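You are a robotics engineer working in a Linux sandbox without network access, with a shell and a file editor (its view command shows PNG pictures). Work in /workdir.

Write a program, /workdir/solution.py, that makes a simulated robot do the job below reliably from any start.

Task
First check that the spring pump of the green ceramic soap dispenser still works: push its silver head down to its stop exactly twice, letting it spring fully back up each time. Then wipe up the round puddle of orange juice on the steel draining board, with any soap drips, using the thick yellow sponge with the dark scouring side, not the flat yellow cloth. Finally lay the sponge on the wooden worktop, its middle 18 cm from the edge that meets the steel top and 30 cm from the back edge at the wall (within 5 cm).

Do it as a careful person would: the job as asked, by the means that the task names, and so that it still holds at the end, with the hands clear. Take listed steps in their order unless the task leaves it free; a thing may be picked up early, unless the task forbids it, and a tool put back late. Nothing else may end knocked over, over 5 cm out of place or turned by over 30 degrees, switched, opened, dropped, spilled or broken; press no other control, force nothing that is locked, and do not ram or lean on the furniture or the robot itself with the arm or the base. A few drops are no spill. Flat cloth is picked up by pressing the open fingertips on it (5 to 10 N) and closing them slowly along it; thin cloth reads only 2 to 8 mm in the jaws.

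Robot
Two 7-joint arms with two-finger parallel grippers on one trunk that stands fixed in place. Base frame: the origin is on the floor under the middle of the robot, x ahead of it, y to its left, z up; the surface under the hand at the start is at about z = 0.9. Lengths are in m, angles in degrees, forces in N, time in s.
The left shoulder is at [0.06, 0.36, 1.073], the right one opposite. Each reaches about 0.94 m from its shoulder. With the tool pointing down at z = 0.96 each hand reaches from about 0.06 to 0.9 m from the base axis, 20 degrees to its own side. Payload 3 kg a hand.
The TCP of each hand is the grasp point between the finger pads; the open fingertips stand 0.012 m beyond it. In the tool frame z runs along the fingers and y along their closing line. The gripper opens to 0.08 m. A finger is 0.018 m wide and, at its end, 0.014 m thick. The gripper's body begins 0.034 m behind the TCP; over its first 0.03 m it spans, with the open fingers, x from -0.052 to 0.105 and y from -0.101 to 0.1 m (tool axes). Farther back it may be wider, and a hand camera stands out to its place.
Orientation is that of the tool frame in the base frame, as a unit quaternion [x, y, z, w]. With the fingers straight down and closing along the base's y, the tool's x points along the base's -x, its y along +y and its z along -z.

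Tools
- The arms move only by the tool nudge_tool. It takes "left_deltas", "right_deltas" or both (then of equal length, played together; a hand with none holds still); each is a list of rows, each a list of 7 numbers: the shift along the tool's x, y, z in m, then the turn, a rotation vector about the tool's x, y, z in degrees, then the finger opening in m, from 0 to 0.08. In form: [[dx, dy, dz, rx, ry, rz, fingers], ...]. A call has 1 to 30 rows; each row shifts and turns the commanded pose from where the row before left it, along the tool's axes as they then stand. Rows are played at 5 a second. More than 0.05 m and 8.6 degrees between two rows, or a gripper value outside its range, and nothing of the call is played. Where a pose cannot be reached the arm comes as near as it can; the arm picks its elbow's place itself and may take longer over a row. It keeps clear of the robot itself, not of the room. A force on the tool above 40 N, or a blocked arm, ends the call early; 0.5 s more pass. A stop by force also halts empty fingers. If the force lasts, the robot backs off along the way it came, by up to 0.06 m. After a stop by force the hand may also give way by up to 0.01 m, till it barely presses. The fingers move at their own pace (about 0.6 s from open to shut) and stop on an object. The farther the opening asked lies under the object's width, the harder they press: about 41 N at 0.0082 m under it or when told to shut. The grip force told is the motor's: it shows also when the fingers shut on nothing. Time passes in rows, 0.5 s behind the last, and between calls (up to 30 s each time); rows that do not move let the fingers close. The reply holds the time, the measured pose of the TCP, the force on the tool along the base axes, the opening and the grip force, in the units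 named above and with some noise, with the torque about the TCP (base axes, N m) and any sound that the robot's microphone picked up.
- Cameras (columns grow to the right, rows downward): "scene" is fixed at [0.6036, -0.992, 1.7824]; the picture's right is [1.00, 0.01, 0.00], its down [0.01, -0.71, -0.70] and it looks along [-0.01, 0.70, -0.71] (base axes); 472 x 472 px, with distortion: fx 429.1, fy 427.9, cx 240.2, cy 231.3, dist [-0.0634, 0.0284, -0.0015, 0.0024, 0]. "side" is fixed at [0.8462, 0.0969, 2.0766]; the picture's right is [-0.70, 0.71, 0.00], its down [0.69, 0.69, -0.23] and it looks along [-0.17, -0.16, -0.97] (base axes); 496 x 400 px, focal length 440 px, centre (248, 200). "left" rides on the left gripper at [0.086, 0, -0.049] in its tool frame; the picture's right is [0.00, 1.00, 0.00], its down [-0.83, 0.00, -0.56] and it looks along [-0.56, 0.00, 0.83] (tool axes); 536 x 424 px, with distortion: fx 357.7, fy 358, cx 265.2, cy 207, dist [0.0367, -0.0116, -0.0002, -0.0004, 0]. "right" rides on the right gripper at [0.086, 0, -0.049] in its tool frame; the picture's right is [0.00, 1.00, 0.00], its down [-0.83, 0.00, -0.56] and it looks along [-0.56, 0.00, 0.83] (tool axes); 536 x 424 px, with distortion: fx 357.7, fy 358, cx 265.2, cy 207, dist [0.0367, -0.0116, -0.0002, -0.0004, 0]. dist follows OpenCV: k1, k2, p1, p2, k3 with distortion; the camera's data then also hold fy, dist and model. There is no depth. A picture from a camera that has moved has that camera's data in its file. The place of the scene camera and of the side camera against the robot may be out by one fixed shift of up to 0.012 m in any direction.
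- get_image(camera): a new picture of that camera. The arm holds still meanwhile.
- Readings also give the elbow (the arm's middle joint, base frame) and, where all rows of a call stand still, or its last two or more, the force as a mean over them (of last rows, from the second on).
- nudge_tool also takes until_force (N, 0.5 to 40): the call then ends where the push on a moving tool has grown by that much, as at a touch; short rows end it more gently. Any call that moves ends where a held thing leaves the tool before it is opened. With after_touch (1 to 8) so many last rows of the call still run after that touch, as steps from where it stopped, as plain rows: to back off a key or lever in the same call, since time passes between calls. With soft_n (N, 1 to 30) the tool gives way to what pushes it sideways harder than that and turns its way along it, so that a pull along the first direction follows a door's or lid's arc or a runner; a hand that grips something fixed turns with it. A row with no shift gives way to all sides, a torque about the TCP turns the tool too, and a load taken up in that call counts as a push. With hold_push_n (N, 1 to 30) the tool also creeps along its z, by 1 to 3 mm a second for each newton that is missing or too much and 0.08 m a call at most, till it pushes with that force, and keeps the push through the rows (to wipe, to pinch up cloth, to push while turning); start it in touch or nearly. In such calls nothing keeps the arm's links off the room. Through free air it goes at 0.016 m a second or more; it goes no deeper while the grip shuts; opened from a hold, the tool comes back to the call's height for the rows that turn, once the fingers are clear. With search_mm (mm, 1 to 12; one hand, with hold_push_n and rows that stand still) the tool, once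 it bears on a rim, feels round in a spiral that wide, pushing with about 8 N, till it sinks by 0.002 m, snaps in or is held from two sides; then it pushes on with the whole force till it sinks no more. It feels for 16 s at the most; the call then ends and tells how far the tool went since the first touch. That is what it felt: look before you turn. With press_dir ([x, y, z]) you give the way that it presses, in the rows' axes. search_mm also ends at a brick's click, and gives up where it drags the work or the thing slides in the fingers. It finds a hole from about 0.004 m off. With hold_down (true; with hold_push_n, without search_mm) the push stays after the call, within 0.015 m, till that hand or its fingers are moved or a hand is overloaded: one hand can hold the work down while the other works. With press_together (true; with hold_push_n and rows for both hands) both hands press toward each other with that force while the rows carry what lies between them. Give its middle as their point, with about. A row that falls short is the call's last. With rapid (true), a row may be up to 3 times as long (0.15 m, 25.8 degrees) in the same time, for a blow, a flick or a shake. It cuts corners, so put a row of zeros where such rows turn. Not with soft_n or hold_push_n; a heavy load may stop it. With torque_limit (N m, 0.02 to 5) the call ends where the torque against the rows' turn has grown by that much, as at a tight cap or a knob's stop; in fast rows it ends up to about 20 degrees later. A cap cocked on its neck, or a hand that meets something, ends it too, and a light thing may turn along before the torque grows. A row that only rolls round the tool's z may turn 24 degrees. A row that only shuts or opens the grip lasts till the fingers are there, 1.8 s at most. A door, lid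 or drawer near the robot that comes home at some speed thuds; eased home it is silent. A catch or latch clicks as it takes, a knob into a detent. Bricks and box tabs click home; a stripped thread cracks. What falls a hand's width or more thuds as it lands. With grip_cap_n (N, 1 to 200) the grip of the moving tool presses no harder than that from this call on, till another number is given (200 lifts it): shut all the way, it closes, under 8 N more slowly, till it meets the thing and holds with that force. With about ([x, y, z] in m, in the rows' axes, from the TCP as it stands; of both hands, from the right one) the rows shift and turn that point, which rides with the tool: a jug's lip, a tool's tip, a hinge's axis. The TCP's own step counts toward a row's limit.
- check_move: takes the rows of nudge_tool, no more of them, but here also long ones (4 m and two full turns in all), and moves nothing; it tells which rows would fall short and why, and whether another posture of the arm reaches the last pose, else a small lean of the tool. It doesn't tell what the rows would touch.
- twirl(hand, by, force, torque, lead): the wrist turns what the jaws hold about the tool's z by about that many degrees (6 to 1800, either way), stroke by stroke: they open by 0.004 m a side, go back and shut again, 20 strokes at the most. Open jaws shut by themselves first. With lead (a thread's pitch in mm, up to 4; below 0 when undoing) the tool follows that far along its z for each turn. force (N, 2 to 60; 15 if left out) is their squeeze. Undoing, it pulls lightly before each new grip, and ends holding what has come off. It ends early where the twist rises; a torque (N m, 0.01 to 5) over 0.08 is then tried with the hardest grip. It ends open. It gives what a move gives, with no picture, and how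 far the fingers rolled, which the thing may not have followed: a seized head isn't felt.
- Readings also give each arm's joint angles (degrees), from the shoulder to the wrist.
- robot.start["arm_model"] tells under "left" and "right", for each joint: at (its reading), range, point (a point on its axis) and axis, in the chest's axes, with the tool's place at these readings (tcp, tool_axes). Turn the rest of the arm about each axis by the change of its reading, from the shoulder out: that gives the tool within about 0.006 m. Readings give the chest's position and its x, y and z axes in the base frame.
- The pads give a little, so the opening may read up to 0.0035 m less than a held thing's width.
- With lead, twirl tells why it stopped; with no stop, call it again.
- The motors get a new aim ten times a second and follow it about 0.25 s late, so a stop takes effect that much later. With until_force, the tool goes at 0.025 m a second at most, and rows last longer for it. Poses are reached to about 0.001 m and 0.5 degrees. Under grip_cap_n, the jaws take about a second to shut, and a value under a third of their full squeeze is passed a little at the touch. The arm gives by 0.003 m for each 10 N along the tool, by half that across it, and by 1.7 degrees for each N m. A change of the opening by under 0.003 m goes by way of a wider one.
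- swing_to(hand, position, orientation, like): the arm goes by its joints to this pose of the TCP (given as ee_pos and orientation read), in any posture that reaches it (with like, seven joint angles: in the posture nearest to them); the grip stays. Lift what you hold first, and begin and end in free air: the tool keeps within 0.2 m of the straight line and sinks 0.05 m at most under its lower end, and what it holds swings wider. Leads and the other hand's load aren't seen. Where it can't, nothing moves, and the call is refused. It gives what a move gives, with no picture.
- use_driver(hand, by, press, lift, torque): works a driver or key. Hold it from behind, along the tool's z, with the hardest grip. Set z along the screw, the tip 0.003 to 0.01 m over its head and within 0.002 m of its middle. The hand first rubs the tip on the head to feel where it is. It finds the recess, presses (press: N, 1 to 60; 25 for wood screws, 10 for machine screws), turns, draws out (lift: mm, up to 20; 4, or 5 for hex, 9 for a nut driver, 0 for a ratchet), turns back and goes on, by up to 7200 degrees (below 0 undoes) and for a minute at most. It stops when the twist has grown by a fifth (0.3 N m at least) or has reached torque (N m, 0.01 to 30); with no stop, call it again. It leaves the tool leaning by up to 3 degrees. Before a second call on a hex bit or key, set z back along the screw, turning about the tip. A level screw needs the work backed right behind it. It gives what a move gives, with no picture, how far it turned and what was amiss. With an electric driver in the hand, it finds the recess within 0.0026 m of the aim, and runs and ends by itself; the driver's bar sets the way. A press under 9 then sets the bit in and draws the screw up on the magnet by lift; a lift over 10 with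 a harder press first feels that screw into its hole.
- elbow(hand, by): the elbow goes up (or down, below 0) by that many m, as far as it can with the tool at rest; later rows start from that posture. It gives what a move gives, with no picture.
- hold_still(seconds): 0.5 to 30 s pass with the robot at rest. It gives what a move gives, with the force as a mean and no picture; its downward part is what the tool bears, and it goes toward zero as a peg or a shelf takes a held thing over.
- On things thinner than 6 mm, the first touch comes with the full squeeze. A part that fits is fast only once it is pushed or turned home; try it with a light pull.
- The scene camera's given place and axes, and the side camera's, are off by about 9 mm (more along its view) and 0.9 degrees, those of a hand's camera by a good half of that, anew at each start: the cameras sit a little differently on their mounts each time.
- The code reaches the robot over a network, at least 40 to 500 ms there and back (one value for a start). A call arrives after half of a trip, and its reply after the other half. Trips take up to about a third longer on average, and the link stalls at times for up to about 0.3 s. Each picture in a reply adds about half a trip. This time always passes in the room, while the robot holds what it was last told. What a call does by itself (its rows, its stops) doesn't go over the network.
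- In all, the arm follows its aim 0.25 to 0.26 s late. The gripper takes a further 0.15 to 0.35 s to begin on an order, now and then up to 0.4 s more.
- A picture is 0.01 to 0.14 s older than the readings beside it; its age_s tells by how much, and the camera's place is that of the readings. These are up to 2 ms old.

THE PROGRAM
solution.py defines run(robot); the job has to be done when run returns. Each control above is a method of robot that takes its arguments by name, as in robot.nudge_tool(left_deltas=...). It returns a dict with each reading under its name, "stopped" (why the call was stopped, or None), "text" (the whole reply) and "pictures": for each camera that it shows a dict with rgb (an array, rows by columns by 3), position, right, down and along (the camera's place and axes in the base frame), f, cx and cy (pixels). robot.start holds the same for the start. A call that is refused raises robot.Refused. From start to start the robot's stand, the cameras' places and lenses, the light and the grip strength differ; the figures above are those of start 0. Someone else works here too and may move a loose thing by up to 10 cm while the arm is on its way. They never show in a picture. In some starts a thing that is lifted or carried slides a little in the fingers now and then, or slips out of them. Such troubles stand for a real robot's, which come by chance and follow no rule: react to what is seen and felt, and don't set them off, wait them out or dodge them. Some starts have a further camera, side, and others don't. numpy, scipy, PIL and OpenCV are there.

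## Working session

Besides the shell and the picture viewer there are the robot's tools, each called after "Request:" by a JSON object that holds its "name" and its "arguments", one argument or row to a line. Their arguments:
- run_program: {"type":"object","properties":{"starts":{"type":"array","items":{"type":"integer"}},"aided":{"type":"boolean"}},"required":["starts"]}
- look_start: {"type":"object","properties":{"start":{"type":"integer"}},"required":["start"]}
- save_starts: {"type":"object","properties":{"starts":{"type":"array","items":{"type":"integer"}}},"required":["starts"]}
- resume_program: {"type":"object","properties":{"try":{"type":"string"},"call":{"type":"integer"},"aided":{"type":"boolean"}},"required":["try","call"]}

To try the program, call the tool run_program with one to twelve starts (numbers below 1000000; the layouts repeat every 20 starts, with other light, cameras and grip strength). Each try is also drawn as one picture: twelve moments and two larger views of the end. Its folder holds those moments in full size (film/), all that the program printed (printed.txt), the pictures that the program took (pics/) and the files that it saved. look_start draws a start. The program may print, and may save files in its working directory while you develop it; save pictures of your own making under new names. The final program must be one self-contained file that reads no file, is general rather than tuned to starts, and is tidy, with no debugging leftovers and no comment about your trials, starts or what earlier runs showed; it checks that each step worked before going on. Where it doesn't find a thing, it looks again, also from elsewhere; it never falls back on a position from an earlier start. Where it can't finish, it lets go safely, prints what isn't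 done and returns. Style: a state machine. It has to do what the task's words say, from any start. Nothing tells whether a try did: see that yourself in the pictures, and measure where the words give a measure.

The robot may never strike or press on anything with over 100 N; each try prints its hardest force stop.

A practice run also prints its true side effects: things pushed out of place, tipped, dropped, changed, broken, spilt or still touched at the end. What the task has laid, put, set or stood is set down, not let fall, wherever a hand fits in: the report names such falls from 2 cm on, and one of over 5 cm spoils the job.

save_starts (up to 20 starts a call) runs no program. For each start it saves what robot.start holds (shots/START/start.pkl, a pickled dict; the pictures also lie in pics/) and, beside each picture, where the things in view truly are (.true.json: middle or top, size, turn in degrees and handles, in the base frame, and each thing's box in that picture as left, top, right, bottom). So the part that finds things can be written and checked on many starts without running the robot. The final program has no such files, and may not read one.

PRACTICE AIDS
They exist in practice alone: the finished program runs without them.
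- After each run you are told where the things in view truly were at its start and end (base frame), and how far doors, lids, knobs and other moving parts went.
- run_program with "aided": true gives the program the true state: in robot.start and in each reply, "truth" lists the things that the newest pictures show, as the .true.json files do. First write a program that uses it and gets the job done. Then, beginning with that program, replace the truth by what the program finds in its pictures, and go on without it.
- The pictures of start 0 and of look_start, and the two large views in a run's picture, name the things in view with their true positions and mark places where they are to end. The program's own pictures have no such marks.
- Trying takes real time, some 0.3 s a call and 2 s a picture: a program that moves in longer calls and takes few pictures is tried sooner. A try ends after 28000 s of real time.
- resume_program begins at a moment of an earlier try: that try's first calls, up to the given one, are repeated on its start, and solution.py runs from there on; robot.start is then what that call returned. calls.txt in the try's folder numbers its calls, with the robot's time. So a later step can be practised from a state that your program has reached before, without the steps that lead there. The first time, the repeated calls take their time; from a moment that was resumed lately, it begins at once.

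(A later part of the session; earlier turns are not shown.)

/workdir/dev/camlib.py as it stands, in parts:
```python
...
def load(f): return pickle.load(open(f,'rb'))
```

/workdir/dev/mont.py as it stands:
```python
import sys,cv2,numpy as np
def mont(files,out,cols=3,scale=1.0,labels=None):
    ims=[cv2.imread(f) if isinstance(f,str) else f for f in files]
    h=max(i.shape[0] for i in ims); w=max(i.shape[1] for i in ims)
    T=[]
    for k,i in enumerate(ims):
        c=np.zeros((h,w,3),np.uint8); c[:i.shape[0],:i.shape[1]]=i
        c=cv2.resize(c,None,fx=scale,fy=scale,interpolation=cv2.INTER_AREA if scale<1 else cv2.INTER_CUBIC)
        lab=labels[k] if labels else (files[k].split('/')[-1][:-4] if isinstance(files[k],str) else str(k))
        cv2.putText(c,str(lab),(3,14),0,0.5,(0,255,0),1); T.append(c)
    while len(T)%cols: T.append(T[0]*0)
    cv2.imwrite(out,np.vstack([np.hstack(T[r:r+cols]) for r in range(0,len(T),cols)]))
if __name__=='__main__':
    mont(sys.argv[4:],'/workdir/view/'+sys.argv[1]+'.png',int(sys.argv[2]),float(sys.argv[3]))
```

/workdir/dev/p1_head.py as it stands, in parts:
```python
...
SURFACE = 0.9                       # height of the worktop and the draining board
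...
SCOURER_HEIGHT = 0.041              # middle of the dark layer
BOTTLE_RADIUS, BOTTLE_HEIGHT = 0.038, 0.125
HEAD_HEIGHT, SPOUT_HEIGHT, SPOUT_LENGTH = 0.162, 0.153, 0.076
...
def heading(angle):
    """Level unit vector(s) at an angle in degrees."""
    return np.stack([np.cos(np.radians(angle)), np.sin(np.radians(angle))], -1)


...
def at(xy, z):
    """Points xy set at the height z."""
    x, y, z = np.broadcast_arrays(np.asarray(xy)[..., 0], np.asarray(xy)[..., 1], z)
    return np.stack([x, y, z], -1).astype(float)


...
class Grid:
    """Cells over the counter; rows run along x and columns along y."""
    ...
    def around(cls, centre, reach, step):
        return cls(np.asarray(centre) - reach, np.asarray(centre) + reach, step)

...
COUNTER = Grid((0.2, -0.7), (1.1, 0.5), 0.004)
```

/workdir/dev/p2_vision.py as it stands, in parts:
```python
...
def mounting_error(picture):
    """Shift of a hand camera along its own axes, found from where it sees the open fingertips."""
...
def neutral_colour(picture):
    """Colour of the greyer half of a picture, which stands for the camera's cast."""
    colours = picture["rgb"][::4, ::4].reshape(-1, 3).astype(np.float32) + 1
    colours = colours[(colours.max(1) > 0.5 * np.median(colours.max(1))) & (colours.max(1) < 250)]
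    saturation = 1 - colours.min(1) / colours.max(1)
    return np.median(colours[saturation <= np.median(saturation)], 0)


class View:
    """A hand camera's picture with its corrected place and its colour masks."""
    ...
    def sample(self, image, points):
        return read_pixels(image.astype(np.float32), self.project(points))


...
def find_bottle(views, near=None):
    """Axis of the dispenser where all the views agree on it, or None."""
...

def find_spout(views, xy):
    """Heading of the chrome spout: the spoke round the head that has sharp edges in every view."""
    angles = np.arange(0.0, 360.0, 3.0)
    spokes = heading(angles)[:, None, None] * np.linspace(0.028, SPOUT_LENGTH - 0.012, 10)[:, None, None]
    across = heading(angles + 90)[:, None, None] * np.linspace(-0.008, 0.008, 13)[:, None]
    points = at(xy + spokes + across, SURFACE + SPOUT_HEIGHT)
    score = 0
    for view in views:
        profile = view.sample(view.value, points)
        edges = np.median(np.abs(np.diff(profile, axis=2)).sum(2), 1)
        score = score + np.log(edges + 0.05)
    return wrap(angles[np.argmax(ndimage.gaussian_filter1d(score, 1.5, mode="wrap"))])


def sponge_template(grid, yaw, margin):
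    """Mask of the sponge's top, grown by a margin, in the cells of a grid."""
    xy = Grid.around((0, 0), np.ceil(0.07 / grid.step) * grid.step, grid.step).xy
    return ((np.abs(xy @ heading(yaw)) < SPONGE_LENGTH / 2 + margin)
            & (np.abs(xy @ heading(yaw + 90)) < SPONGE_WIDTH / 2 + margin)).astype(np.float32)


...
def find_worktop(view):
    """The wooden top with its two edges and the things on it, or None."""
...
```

View /workdir/view/a.png

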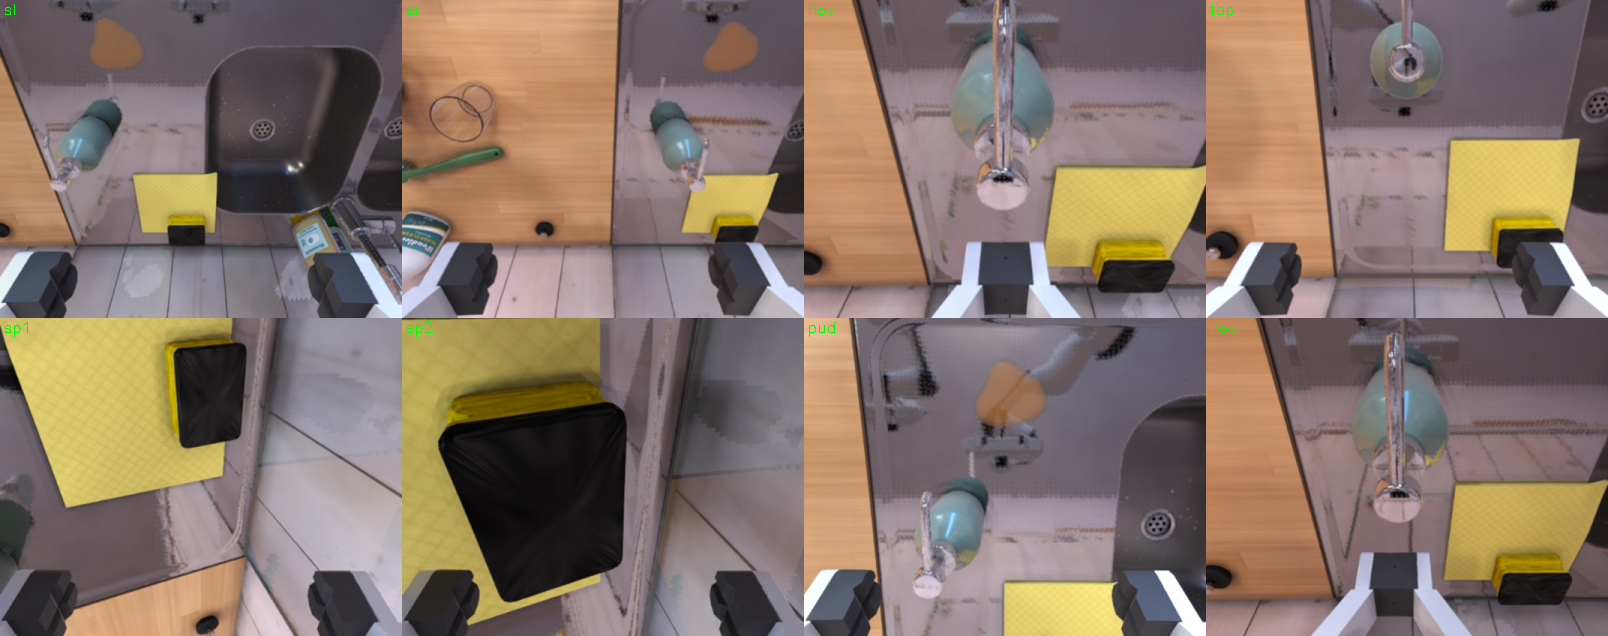

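```bash
cd /workdir; python3 -c "
import pickle
s=pickle.load(open('shots/0/start.pkl','rb'))
for h in('left','right'):
    m=s['arm_model'][h]
    print(h, type(m), m if not isinstance(m,dict) else '')
    if isinstance(m,dict):
        for k,v in m.items(): print('  ',k,v)
print([k for k in s])
"; grep -v '^dn' runs/004_start0/printed.txt | cut -c1-260 | head -40; nproc
```

```text
left <class 'dict'> 
   at [6.53, -19.58, 6.45, 101.41, 2.18, 98.06, 12.92]
   range [[-164.0, 164.0], [-99.0, 99.0], [-164.0, 164.0], [6.0, 174.0], [-164.0, 164.0], [-33.0, 179.0], [-209.0, 119.0]]
   point [[0.06, 0.36, 0.0], [0.06, 0.36, 0.0], [-0.0452, 0.372, 0.2977], [0.0305, 0.3541, 0.3252], [0.3891, 0.2686, 0.4606], [0.3891, 0.2686, 0.4606], [0.4749, 0.249, 0.3536]]
   axis [[0.0, 0.0, -1.0], [0.1137, 0.9935, 0.0], [0.333, -0.0381, -0.9422], [0.2181, 0.9752, 0.0376], [-0.9651, 0.2213, -0.1401], [0.2235, 0.9747, 0.0], [0.0001, 0.0, 1.0]]
   slides [False, False, False, False, False, False, False]
   tcp [0.4749, 0.249, 0.2536]
   tool_axes [[-1.0, -0.0001, 0.0001], [-0.0001, 1.0, 0.0], [-0.0001, 0.0, -1.0]]
right <class 'dict'> 
   at [13.03, -18.22, 9.72, 99.27, 3.06, 98.69, 22.73]
   range [[-164.0, 164.0], [-99.0, 99.0], [-164.0, 164.0], [6.0, 174.0], [-164.0, 164.0], [-33.0, 179.0], [-209.0, 119.0]]
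   point [[0.06, -0.36, 0.0], [0.06, -0.36, 0.0], [-0.0363, -0.3823, 0.3002], [0.0359, -0.3513, 0.3256], [0.3728, -0.2053, 0.4651], [0.3728, -0.2053, 0.4651], [0.4539, -0.1713, 0.3581]]
   axis [[0.0, 0.0, 1.0], [-0.2254, 0.9743, 0.0], [-0.3046, -0.0705, 0.9499], [-0.3785, 0.9241, -0.0528], [0.9117, 0.382, 0.1511], [-0.3865, 0.9223, 0.0], [0.0, 0.0, -1.0]]
   slides [False, False, False, False, False, False, False]
   tcp [0.4539, -0.1713, 0.2581]
   tool_axes [[-1.0, -0.0001, 0.0], [-0.0001, 1.0, 0.0], [0.0, 0.0, -1.0]]
['stopped', 'text', 't', 'left_ee_pos', 'left_orientation', 'left_force', 'left_wrist_torque', 'left_finger_gap', 'left_gripper_force', 'left_joint angles', 'left_elbow', 'right_ee_pos', 'right_orientation', 'right_force', 'right_wrist_torque', 'right_finger_gap', 'right_gripper_force', 'right_joint angles', 'right_elbow', 'chest position', 'chest axes', 'pictures', 'arm_model']
 t 1.9 right [0.3478, -0.3547, 1.2987] F [0.0, 0.5, 1.3] T [-0.01, -0.02, 0.02] gap 0.0801 0.1 J [8.6, -44.9, -4.3, 124.3, -2.9, 100.4, 5.0] stop: None []
 t 4.8 left [0.5936, 0.0195, 1.1196] F [-0.2, 0.0, -0.8] T [0.01, 0.0, 0.0] gap 0.0001 20.0 J [15.9, 14.2, 18.8, 93.6, -4.6, 73.1, 35.6] stop: None []
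 t 6.3 left [0.5958, 0.0196, 1.0818] F [0.6, 0.2, -0.8] T [-0.02, 0.03, 0.0] gap 0.0001 19.8 J [15.9, 15.5, 18.5, 97.4, -5.1, 68.0, 35.8] stop: None []
 t 20.5 left [0.5949, 0.0202, 1.0911] F [0.0, 0.3, 0.4] T [0.02, -0.01, 0.0] gap 0.0001 20.1 J [16.1, 15.0, 18.4, 96.5, -5.3, 69.5, 35.6] stop: None []
 t 21.7 left [0.5957, 0.0205, 1.0793] F [-0.9, -0.2, 0.6] T [0.01, 0.01, -0.01] gap 0.0001 19.9 J [16.2, 15.6, 18.3, 97.6, -5.5, 67.9, 35.7] stop: None []
 t 35.9 left [0.5947, 0.0203, 1.0874] F [0.4, -1.0, 0.5] T [0.0, 0.01, 0.02] gap 0.0001 19.5 J [16.2, 15.3, 18.2, 96.6, -4.8, 69.4, 35.8] stop: None []
 t 37.5 left [0.596, 0.1206, 1.1831] F [0.7, -0.3, 0.2] T [0.0, 0.03, -0.04] gap 0.08 0.1 J [9.9, 4.5, 14.7, 96.6, -0.9, 79.0, 24.7] stop: None []
 t 41.2 left [0.8056, 0.2424, 1.0723] F [1.2, 0.6, -0.2] T [-0.04, 0.01, -0.03] gap 0.08 0.0 J [-11.1, 28.2, 21.2, 88.5, 11.2, 44.1, -94.3] stop: None []
 t 44.2 right [0.4019, 0.0065, 1.2004] F [-0.2, -0.1, -0.1] T [0.0, 0.03, 0.06] gap 0.0801 0.1 J [17.5, -4.3, 24.1, 102.5, 11.8, 92.8, 40.9] stop: None []
 t 47.4 right [0.3507, -0.3519, 1.3019] F [0.3, 0.7, -0.6] T [-0.02, 0.04, 0.03] gap 0.0801 0.0 J [7.6, -44.1, -3.4, 123.4, -2.4, 100.6, 4.5] stop: None []
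 t 49.5 left [0.8575, 0.2019, 0.9875] F [-0.2, 0.8, -0.9] T [0.0, -0.06, 0.0] gap 0.08 0.1 J [-4.8, 44.4, 19.3, 75.3, 6.8, 39.9, -91.5] stop: None []
 t 52.5 left [0.858, 0.2036, 0.9339] F [0.8, -0.2, -0.4] T [0.01, 0.0, -0.02] gap 0.08 0.1 J [-4.9, 48.7, 19.3, 75.9, 6.7, 35.7, -92.9] stop: None []
grip t 55.2 left [0.8575, 0.2038, 0.9345] F [-0.4, -0.2, 2.4] T [-0.01, -0.03, -0.02] gap 0.0279 13.9 J [-5.0, 48.5, 19.4, 76.2, 6.7, 35.5, -92.9] stop: None []
 t 57.0 left [0.8478, 0.2013, 0.9733] F [1.1, -0.6, -0.5] T [0.02, -0.01, -0.02] gap 0.0278 12.8 J [-5.3, 43.7, 19.6, 78.4, 6.7, 38.4, -91.4] stop: None []
 t 60.2 left [0.6193, 0.1911, 0.9817] F [0.4, 0.4, 0.6] T [-0.04, -0.01, -0.01] gap 0.0278 13.2 J [-18.7, 7.0, 35.9, 133.3, 30.9, 19.3, -104.9] stop: None []
 t 63.6 left [0.449, 0.16, 0.9799] F [-0.4, 1.1, 0.5] T [-0.01, 0.04, -0.02] gap 0.0278 13.1 J [-20.3, -22.3, 55.6, 151.6, -15.7, 35.7, 43.3] stop: None []
 t 65.2 left [0.4412, 0.0889, 0.9433] F [-0.4, 0.5, -0.4] T [0.01, 0.02, -0.01] gap 0.0278 12.9 J [-38.0, -9.0, 80.2, 143.3, -30.4, 40.2, 62.5] stop: None []
{'name': 'scouring sponge', 'centre': [0.441, 0.094, 0.929], 'corners': [[0.483, 0.065, 0.939], [0.482, 0.125, 0.907], [0.399, 0.124, 0.91], [0.404, 0.061, 0.915]], 'top_z': 0.956}
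{'name': 'scouring sponge', 'centre': [0.44, 0.093, 0.918], 'corners': [[0.482, 0.062, 0.936], [0.483, 0.124, 0.9], [0.398, 0.124, 0.901], [0.4, 0.062, 0.927]], 'top_z': 0.942}
wipe t 77.1 left [0.441, 0.1285, 0.9272] F [-0.3, -1.9, 4.3] T [0.02, -0.03, 0.03] gap 0.0279 14.1 J [-36.0, -12.6, 74.3, 149.2, -29.2, 33.5, 59.2] stop: None []
wipe t 79.5 left [0.4404, 0.0507, 0.9263] F [0.1, 2.2, 5.9] T [0.08, -0.01, 0.0] gap 0.0279 14.5 J [-60.9, -15.4, 106.8, 138.7, -21.7, 38.9, 60.2] stop: None []
wipe t 81.9 left [0.4392, 0.1269, 0.9262] F [1.6, -2.0, 3.9] T [0.0, 0.02, 0.01] gap 0.0281 14.1 J [-35.4, -12.0, 73.9, 149.2, -30.2, 33.7, 60.2] stop: None []
wipe t 83.7 left [0.4409, 0.1304, 0.9761] F [-0.5, -0.5, 0.3] T [-0.02, 0.03, -0.02] gap 0.0277 13.5 J [-20.6, -19.7, 59.5, 148.7, -17.5, 38.6, 47.8] stop: None []
wipe t 86.5 left [0.4406, 0.2296, 0.9757] F [0.1, -0.8, -0.6] T [0.04, 0.0, 0.04] gap 0.0277 13.3 J [-16.3, -27.1, 44.4, 160.0, -14.9, 30.8, 35.1] stop: None []
 t 89.2 right [0.4026, -0.0012, 1.1998] F [-0.7, -0.1, 0.2] T [0.02, 0.0, 0.02] gap 0.0801 0.2 J [17.3, -5.2, 23.6, 103.7, 11.9, 92.5, 40.0] stop: None []
 t 92.5 right [0.3489, -0.3498, 1.2971] F [0.5, 0.7, 0.3] T [-0.02, 0.01, 0.02] gap 0.0801 0.0 J [7.8, -44.7, -3.3, 124.6, -2.2, 100.0, 4.9] stop: None []
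wipe t 97.4 left [0.4413, 0.0198, 0.9752] F [-0.6, 0.5, -0.8] T [0.0, 0.0, -0.02] gap 0.0277 13.5 J [-24.6, 12.0, 75.8, 129.9, -46.9, 60.1, 76.3] stop: None []
wipe t 99.2 left [0.4413, 0.0191, 0.9258] F [-1.4, 0.7, 7.4] T [0.06, -0.05, 0.04] gap 0.0278 13.4 J [-14.8, 20.1, 65.9, 130.2, -56.8, 60.1, 84.7] stop: None []
wipe t 101.2 left [0.4993, 0.0185, 0.9264] F [-2.7, 0.7, 5.5] T [0.06, 0.0, 0.06] gap 0.0278 13.7 J [-12.0, 26.8, 60.5, 122.2, -61.2, 62.9, 81.2] stop: None []
{'name': 'scouring sponge', 'centre': [0.499, 0.023, 0.918], 'corners': [[0.541, -0.007, 0.935], [0.54, 0.055, 0.899], [0.455, 0.053, 0.902], [0.46, -0.009, 0.927]], 'top_z': 0.942} {'name': 'soap dispenser', 'centre': [0.595, 0.02, 0.96], 'size': [0.076, 0.07
wipe t 103.9 left [0.5017, -0.0096, 0.9265] F [0.3, 2.8, 5.0] T [0.12, -0.01, 0.02] gap 0.0278 13.5 J [-6.5, 30.3, 58.3, 117.2, -61.7, 66.2, 82.1] stop: None []
wipe t 105.9 left [0.5014, 0.0485, 0.926] F [0.1, -1.9, 3.6] T [0.06, -0.01, 0.03] gap 0.0278 14.6 J [-17.3, 22.8, 61.7, 126.6, -60.5, 58.6, 79.5] stop: None []
wipe t 107.3 left [0.5017, 0.0218, 0.926] F [-0.5, 2.7, 4.8] T [0.1, 0.0, -0.01] gap 0.0278 13.4 J [-12.7, 27.0, 60.8, 122.2, -61.6, 62.9, 81.1] stop: None []
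wipe t 109.2 left [0.4422, 0.0201, 0.9266] F [2.1, 0.0, 4.5] T [0.07, 0.03, -0.07] gap 0.0278 14.1 J [-15.9, 20.5, 67.0, 130.3, -57.4, 60.4, 84.8] stop: None []
wipe t 111.0 left [0.4407, 0.0196, 0.9754] F [0.3, 1.1, -0.4] T [0.01, -0.02, -0.02] gap 0.0277 13.0 J [-24.2, 11.2, 75.3, 130.2, -46.5, 59.7, 76.4] stop: None []
wipe t 116.0 left [0.4408, 0.2306, 0.9759] F [-0.5, -0.7, 0.2] T [0.0, 0.0, -0.01] gap 0.0277 13.6 J [-16.0, -26.9, 43.8, 159.9, -14.9, 31.1, 34.5] stop: None []
 t 118.8 right [0.3985, 0.0041, 1.2051] F [-0.6, -0.2, 0.3] T [0.02, -0.01, 0.01] gap 0.0801 0.1 J [16.3, -5.1, 25.3, 102.7, 11.9, 93.2, 40.7] stop: None []
 t 122.2 right [0.3479, -0.3536, 1.2973] F [-0.6, -0.5, 0.0] T [-0.01, 0.03, -0.01] gap 0.0801 0.1 J [6.5, -44.7, -3.0, 124.4, -1.9, 100.4, 4.3] stop: None []
2
```

```bash
cd /workdir; cat > dev/ld.py <<'E'
import sys,glob,time,pickle; sys.path.insert(0,'/workdir/dev')
exec(open('/workdir/dev/p1_head.py').read()+open('/workdir/dev/p2_vision.py').read())
from mont import mont
np.set_printoptions(precision=1,suppress=True,linewidth=200)
def fingers(read,h):
    p=np.array(read[h+'_ee_pos']);R=Rotation.from_quat(read[h+'_orientation']);g=read[h+'_finger_gap']/2
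    c=np.array([[x,g+y,z] for x in(-0.013,0.013) for y,z in((-0.003,0.014),(0.018,0.014),(-0.003,-0.04),(0.04,-0.04))])
    return [p+R.apply(c*[1,s,1]) for s in(-1,1)]
def sets():
  for d in sorted(glob.glob('/workdir/runs/005_start*')):
    X={n:pickle.load(open(f'{d}/{n}.pkl','rb')) for n in 'sl sr top hov sp1 sp2 pud'.split()}
    cal={'left':(*mounting_error(X['sl']['pic']),neutral_colour(X['sl']['pic'])),'right':(*mounting_error(X['sr']['pic']),neutral_colour(X['sr']['pic']))}
    V={}
    for n in X:
        h='right' if n in('sr','top','hov') else 'left'
        V[n]=View(X[n]['pic'],cal[h][0],cal[h][2],fingers(X[n]['read'],h))
    T={t['name']:t for t in X['sl']['truth']}; sp=np.array(T['scouring sponge']['centre'][:2]); o=sp-[0.857,0.203]; ax=o+[0.595,0.02]
    yield d[-2:],V,sp,o,ax
E
cat > dev/ts.py <<'E'
exec(open('/workdir/dev/ld.py').read())
ims=[]
for name,V,sp,o,ax in sets():
    out=[]
    for BOTTLE_RADIUS in (0.038,0.037,0.036):
        b=find_bottle([V['sl'],V['sr']]); bh=find_bottle([V['hov']],b); bp=find_bottle([V['sl'],V['sr'],V['hov']],b)
        out+=[(b-ax)*1000,(bh-ax)*1000,(bp-ax)*1000,'|']
    print(name,*out)
    for n in('sl','sr','hov'):
        g=Grid.around(bp,0.1,0.001)
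        im=np.stack([V[n].sample(V[n].picture['rgb'][...,c],at(g.xy,1.053)) for c in(2,1,0)],-1).astype(np.uint8)
        im=np.ascontiguousarray(im); cv2.circle(im,(100,100),2,(0,0,255),-1); ims.append(im)
mont(ims,'/workdir/view/m.png',6,1.2)
E
python3 dev/ts.py
```

```text
t1 [ 5. -1.] [6. 0.] [5. 0.] | [ 4. -1.] [3. 0.] [ 4. -1.] | [ 3. -1.] [1. 0.] [ 2. -1.] |
10 [3. 1.] [5. 1.] [4. 1.] | [1. 0.] [2. 1.] [2. 1.] | [0. 0.] [0. 1.] [0. 1.] |
t2 [3. 5.] [5. 0.] [2. 1.] | [2. 4.] [2. 0.] [0. 1.] | [0. 3.] [0. 0.] [-1.  1.] |
t3 [4. 1.] [3. 0.] [4. 1.] | [3. 1.] [1. 1.] [2. 1.] | [2. 0.] [-1.  1.] [1. 1.] |
t4 [5. 0.] [ 4. -1.] [ 5. -1.] | [ 4. -1.] [1. 0.] [ 3. -1.] | [ 3. -2.] [0. 0.] [ 2. -1.] |
t5 [0. 3.] [4. 0.] [1. 1.] | [-1.  2.] [2. 0.] [0. 1.] | [-3.  1.] [0. 0.] [-2.  0.] |
t6 [ 4. -1.] [5. 0.] [4. 0.] | [ 1. -1.] [3. 0.] [2. 0.] | [ 0. -1.] [1. 0.] [ 0. -1.] |
t7 [3. 4.] [6. 1.] [4. 2.] | [1. 4.] [3. 1.] [1. 2.] | [-1.  3.] [0. 1.] [0. 2.] |
t8 [ 2. -1.] [ 4. -1.] [ 3. -1.] | [ 0. -2.] [ 2. -1.] [ 1. -1.] | [ 0. -2.] [ 0. -1.] [ 0. -1.] |
t9 [-3. -1.] [5. 0.] [ 0. -1.] | [-5. -2.] [3. 0.] [-2. -1.] | [-6. -2.] [0. 0.] [-4. -1.] |
```

View /workdir/view/m.png

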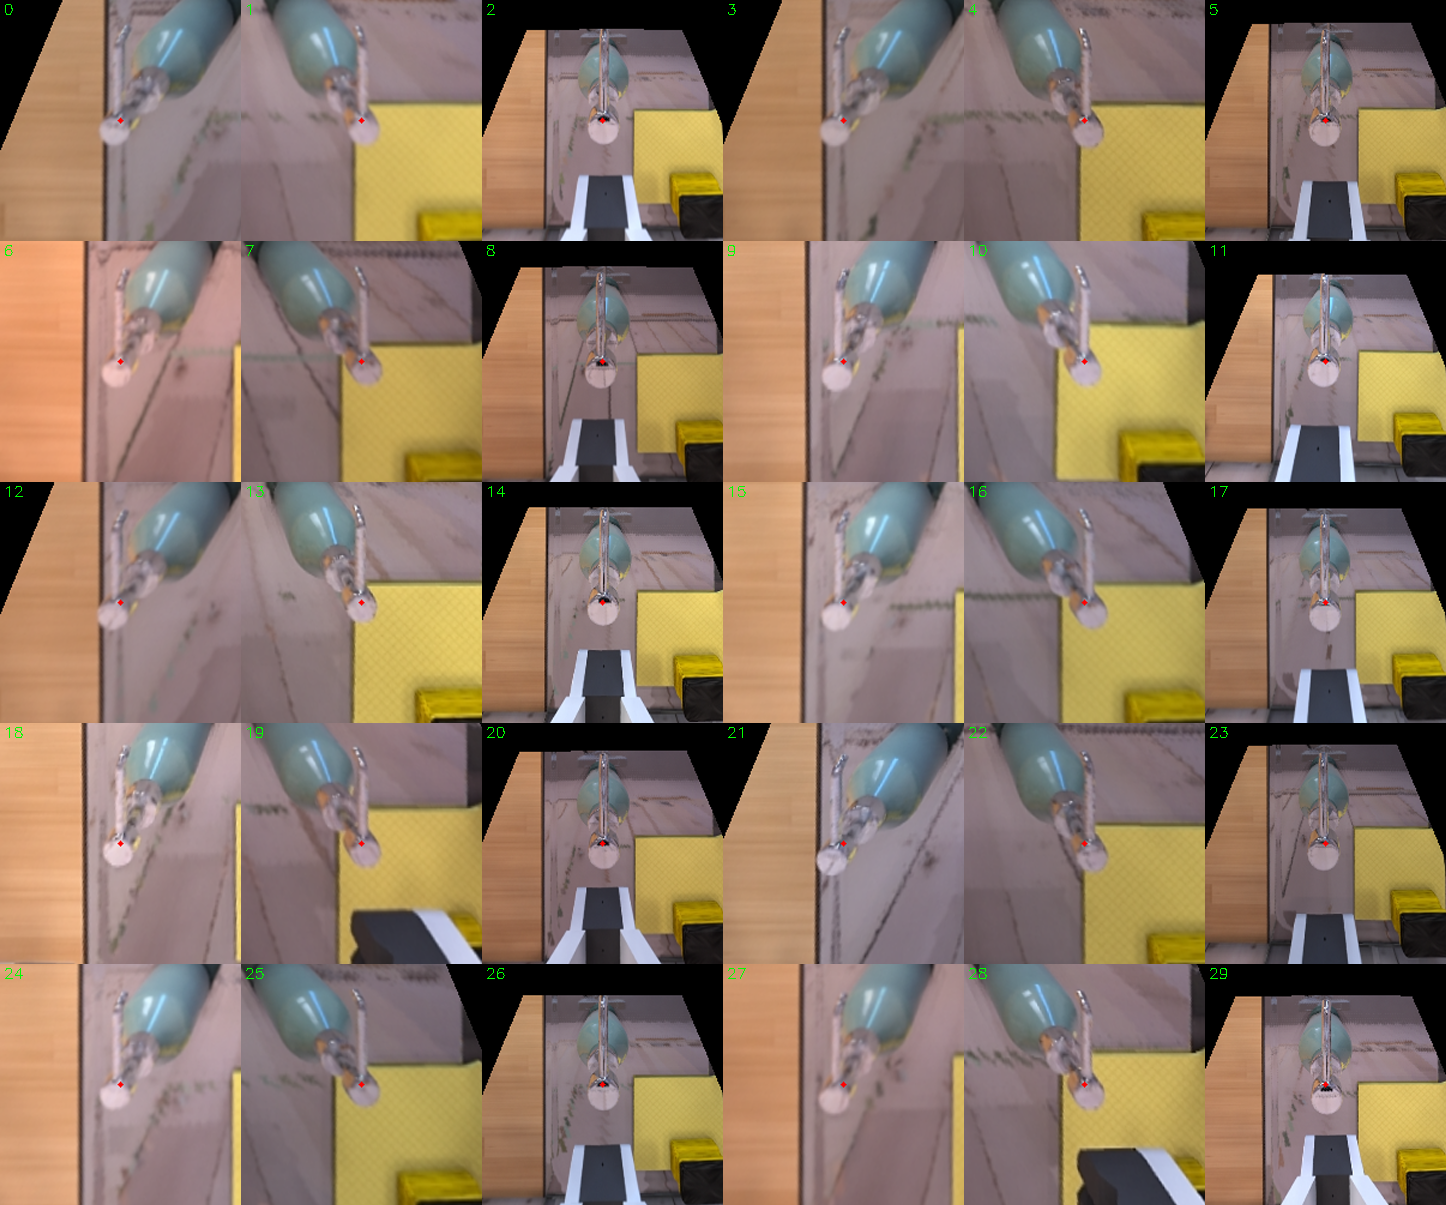

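```bash
cd /workdir; cat > dev/ts.py <<'E'
exec(open('/workdir/dev/ld.py').read())
BOTTLE_RADIUS=0.036
def spout_score(views, xy):
    angles = np.arange(0.0, 360.0, 2.0)
    spokes = heading(angles)[:, None, None] * np.linspace(0.028, SPOUT_LENGTH - 0.012, 10)[:, None, None]
    across = heading(angles + 90)[:, None, None] * np.linspace(-0.009, 0.009, 19)[:, None]
    points = at(xy + spokes + across, SURFACE + SPOUT_HEIGHT)
    score = 0
    for view in views:
        profile = np.log(view.sample(view.picture['rgb'][...,0]*view.seen, points)+5)
        flanks = np.maximum(profile[..., :3].min(2), profile[..., -3:].min(2))
        ridge = np.median(profile[..., 6:13].max(2) - flanks, 1)
        score = score + np.log(np.clip(ridge,0,None) + 0.03)
    return angles,ndimage.gaussian_filter1d(score, 1.5, mode="wrap")
for name,V,sp,o,ax in sets():
    out=[]
    b=find_bottle([V['sl'],V['sr']]); bh=find_bottle([V['hov']],b)
    for ns,c in ((('sl','sr'),b),(('sl','sr'),bh),(('sl','sr','hov'),bh),(('hov',),bh),(('sl','sr','hov'),bh+[0.003,0.003])):
        a,s=spout_score([V[n] for n in ns],c)
        out+=['%4.0f %.2f |'%(a[np.argmax(s)], s[np.abs(a-180)<10].max()-s[np.abs(a-180)>20].max())]
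    print(name,*out)
E
python3 dev/ts.py
```

```text
t1  182 2.04 |  184 2.15 |  184 4.53 |  182 1.77 |  188 4.43 |
10  182 1.35 |  174 1.32 |  182 3.52 |  184 1.66 |  186 3.44 |
t2  184 1.95 |  180 1.71 |  180 3.48 |  184 1.81 |  184 3.54 |
t3  182 1.70 |  182 2.41 |  182 4.21 |  184 1.80 |  186 3.36 |
t4  184 2.00 |  186 1.96 |  184 4.19 |  182 1.58 |  188 4.19 |
t5  182 0.77 |  180 0.95 |  182 2.92 |  184 1.86 |  186 2.63 |
t6  180 2.39 |  182 2.16 |  182 4.20 |  184 1.73 |  186 3.68 |
t7  174 1.74 |  172 1.60 |  174 2.62 |  184 1.74 |  178 2.67 |
t8  182 2.33 |  182 2.40 |  182 4.27 |  182 1.76 |  186 4.08 |
t9  182 1.44 |  184 1.19 |  184 3.25 |  182 1.50 |  188 2.58 |
```

```bash
cd /workdir; python3 - <<'E'
import re
p=open('dev/p1_head.py').read()
p=p.replace("BOTTLE_RADIUS, BOTTLE_HEIGHT = 0.038, 0.125","BOTTLE_RADIUS, BOTTLE_HEIGHT = 0.036, 0.125")
open('dev/p1_head.py','w').write(p)
s=open('dev/p2_vision.py').read()
a=s.index("def find_spout"); b=s.index("def sponge_template")
s=s[:a]+'''def find_spout(views, xy):
    """Heading of the chrome spout: the spoke round the head that is a bright ridge in every view."""
    angles = np.arange(0.0, 360.0, 2.0)
    spokes = heading(angles)[:, None, None] * np.linspace(0.028, SPOUT_LENGTH - 0.012, 10)[:, None, None]
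    across = heading(angles + 90)[:, None, None] * np.linspace(-0.009, 0.009, 19)[:, None]
    points = at(xy + spokes + across, SURFACE + SPOUT_HEIGHT)
    score = 0
    for view in views:
        profile = np.log(view.sample(view.picture["rgb"][..., 0] * view.seen, points) + 5)
        flanks = np.maximum(profile[..., :3].min(2), profile[..., -3:].min(2))
        ridge = np.median(profile[..., 6:13].max(2) - flanks, 1)
        score = score + np.log(np.maximum(ridge, 0) + 0.03)
    return angles[np.argmax(ndimage.gaussian_filter1d(score, 1.5, mode="wrap"))]


'''+s[b:]
open('dev/p2_vision.py','w').write(s)
E
cat > dev/ts.py <<'E'
exec(open('/workdir/dev/ld.py').read())
def sc(view):
    points = at(COUNTER.xy, SURFACE + SCOURER_HEIGHT)
    dark = view.sample(view.dark, points)
    light = view.sample(view.seen & ~view.dark, points)
    yellow = cv2.blur(view.sample(view.yellow, points), (31, 31))
    S=[]
    for yaw in range(0, 180, 10):
        inside = sponge_template(COUNTER, yaw, -0.003)
        ring = sponge_template(COUNTER, yaw, 0.014) - sponge_template(COUNTER, yaw, 0.005)
        S.append(cv2.filter2D(dark, -1, inside / inside.sum()) * cv2.filter2D(light,-1, ring / ring.sum()))
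    return np.max(S,0),yellow
ims=[]
for name,V,sp,o,ax in sets():
    out=[]
    near=np.linalg.norm(COUNTER.xy-sp,axis=-1)<0.05
    for n in V:
        t=time.time(); s,y=sc(V[n]); t=time.time()-t
        i=np.unravel_index(np.argmax(s*near),s.shape)
        out+=['%s %.2f %.3f %.2f %.2f|'%(n,s[i],y[i],(s*~near).max(),(s*~near*(y>0.012)).max())]
    print(name,*out,'%.2f'%t)
    top=find_worktop(V['sr'])
    offsets = np.arange(0.04, 0.13, 0.001)
    foot = sp + np.linspace(-0.1, 0.04, 60)[:, None] * top.to_steel
    points = at(foot + offsets[:, None, None] * top.to_wall, SURFACE)
    for n in('sl','sp1','sp2'):
        ims.append(cv2.resize(np.clip(V[n].sample(V[n].value,points)*160,0,255).astype(np.uint8)[...,None].repeat(3,2),None,fx=1.5,fy=3))
mont(ims,'/workdir/view/m.png',15,1)
E
python3 dev/ts.py
```

```text
t1 sl 0.99 0.135 0.71 0.51| sr 0.00 0.077 0.52 0.48| top 0.08 0.100 0.38 0.38| hov 0.76 0.165 0.29 0.25| sp1 1.00 0.061 0.37 0.37| sp2 0.85 0.025 0.32 0.24| pud 0.00 0.000 0.14 0.00| 1.12
10 sl 1.00 0.148 0.73 0.49| sr 0.10 0.229 0.51 0.50| top 0.04 0.146 0.39 0.39| hov 0.87 0.157 0.33 0.33| sp1 1.00 0.058 0.34 0.34| sp2 0.95 0.026 0.34 0.23| pud 0.00 0.000 0.28 0.00| 1.09
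t2 sl 1.00 0.134 0.55 0.47| sr 0.32 0.113 0.28 0.28| top 0.01 0.000 0.46 0.00| hov 0.91 0.185 0.33 0.33| sp1 1.00 0.056 0.39 0.39| sp2 0.95 0.039 0.35 0.24| pud 0.00 0.000 0.14 0.00| 1.10
t3 sl 1.00 0.142 0.55 0.54| sr 0.00 0.017 0.38 0.31| top 0.01 0.005 0.31 0.04| hov 0.88 0.174 0.28 0.26| sp1 1.00 0.051 0.39 0.39| sp2 0.98 0.021 0.35 0.20| pud 0.00 0.000 0.17 0.00| 1.09
t4 sl 1.00 0.136 0.72 0.48| sr 0.00 0.011 0.52 0.21| top 0.01 0.000 0.44 0.04| hov 0.81 0.161 0.26 0.26| sp1 1.00 0.066 0.37 0.37| sp2 0.89 0.025 0.34 0.23| pud 0.00 0.000 0.29 0.00| 1.08
t5 sl 0.97 0.132 0.54 0.45| sr 0.34 0.241 0.29 0.22| top 0.26 0.153 0.35 0.35| hov 0.84 0.156 0.31 0.27| sp1 1.00 0.057 0.40 0.40| sp2 0.90 0.033 0.34 0.22| pud 0.00 0.000 0.29 0.00| 1.10
t6 sl 1.00 0.146 0.56 0.46| sr 0.00 0.000 0.36 0.00| top 0.01 0.001 0.36 0.00| hov 0.70 0.150 0.29 0.27| sp1 1.00 0.061 0.36 0.36| sp2 0.90 0.027 0.33 0.29| pud 0.00 0.000 0.38 0.00| 1.09
t7 sl 0.95 0.132 0.70 0.50| sr 0.67 0.213 0.48 0.46| top 0.35 0.161 0.30 0.30| hov 0.86 0.161 0.36 0.36| sp1 1.00 0.072 0.37 0.37| sp2 0.85 0.036 0.32 0.25| pud 0.00 0.000 0.33 0.00| 1.10
t8 sl 0.98 0.128 0.54 0.45| sr 0.00 0.018 0.30 0.23| top 0.18 0.124 0.37 0.37| hov 0.84 0.170 0.27 0.27| sp1 1.00 0.053 0.37 0.37| sp2 0.92 0.033 0.35 0.24| pud 0.00 0.000 0.33 0.00| 1.09
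t9 sl 0.99 0.142 0.60 0.45| sr 0.00 0.000 0.32 0.00| top 0.00 0.000 0.32 0.00| hov 0.58 0.141 0.25 0.25| sp1 1.00 0.070 0.36 0.36| sp2 0.89 0.033 0.33 0.23| pud 0.00 0.000 0.38 0.00| 1.14
```

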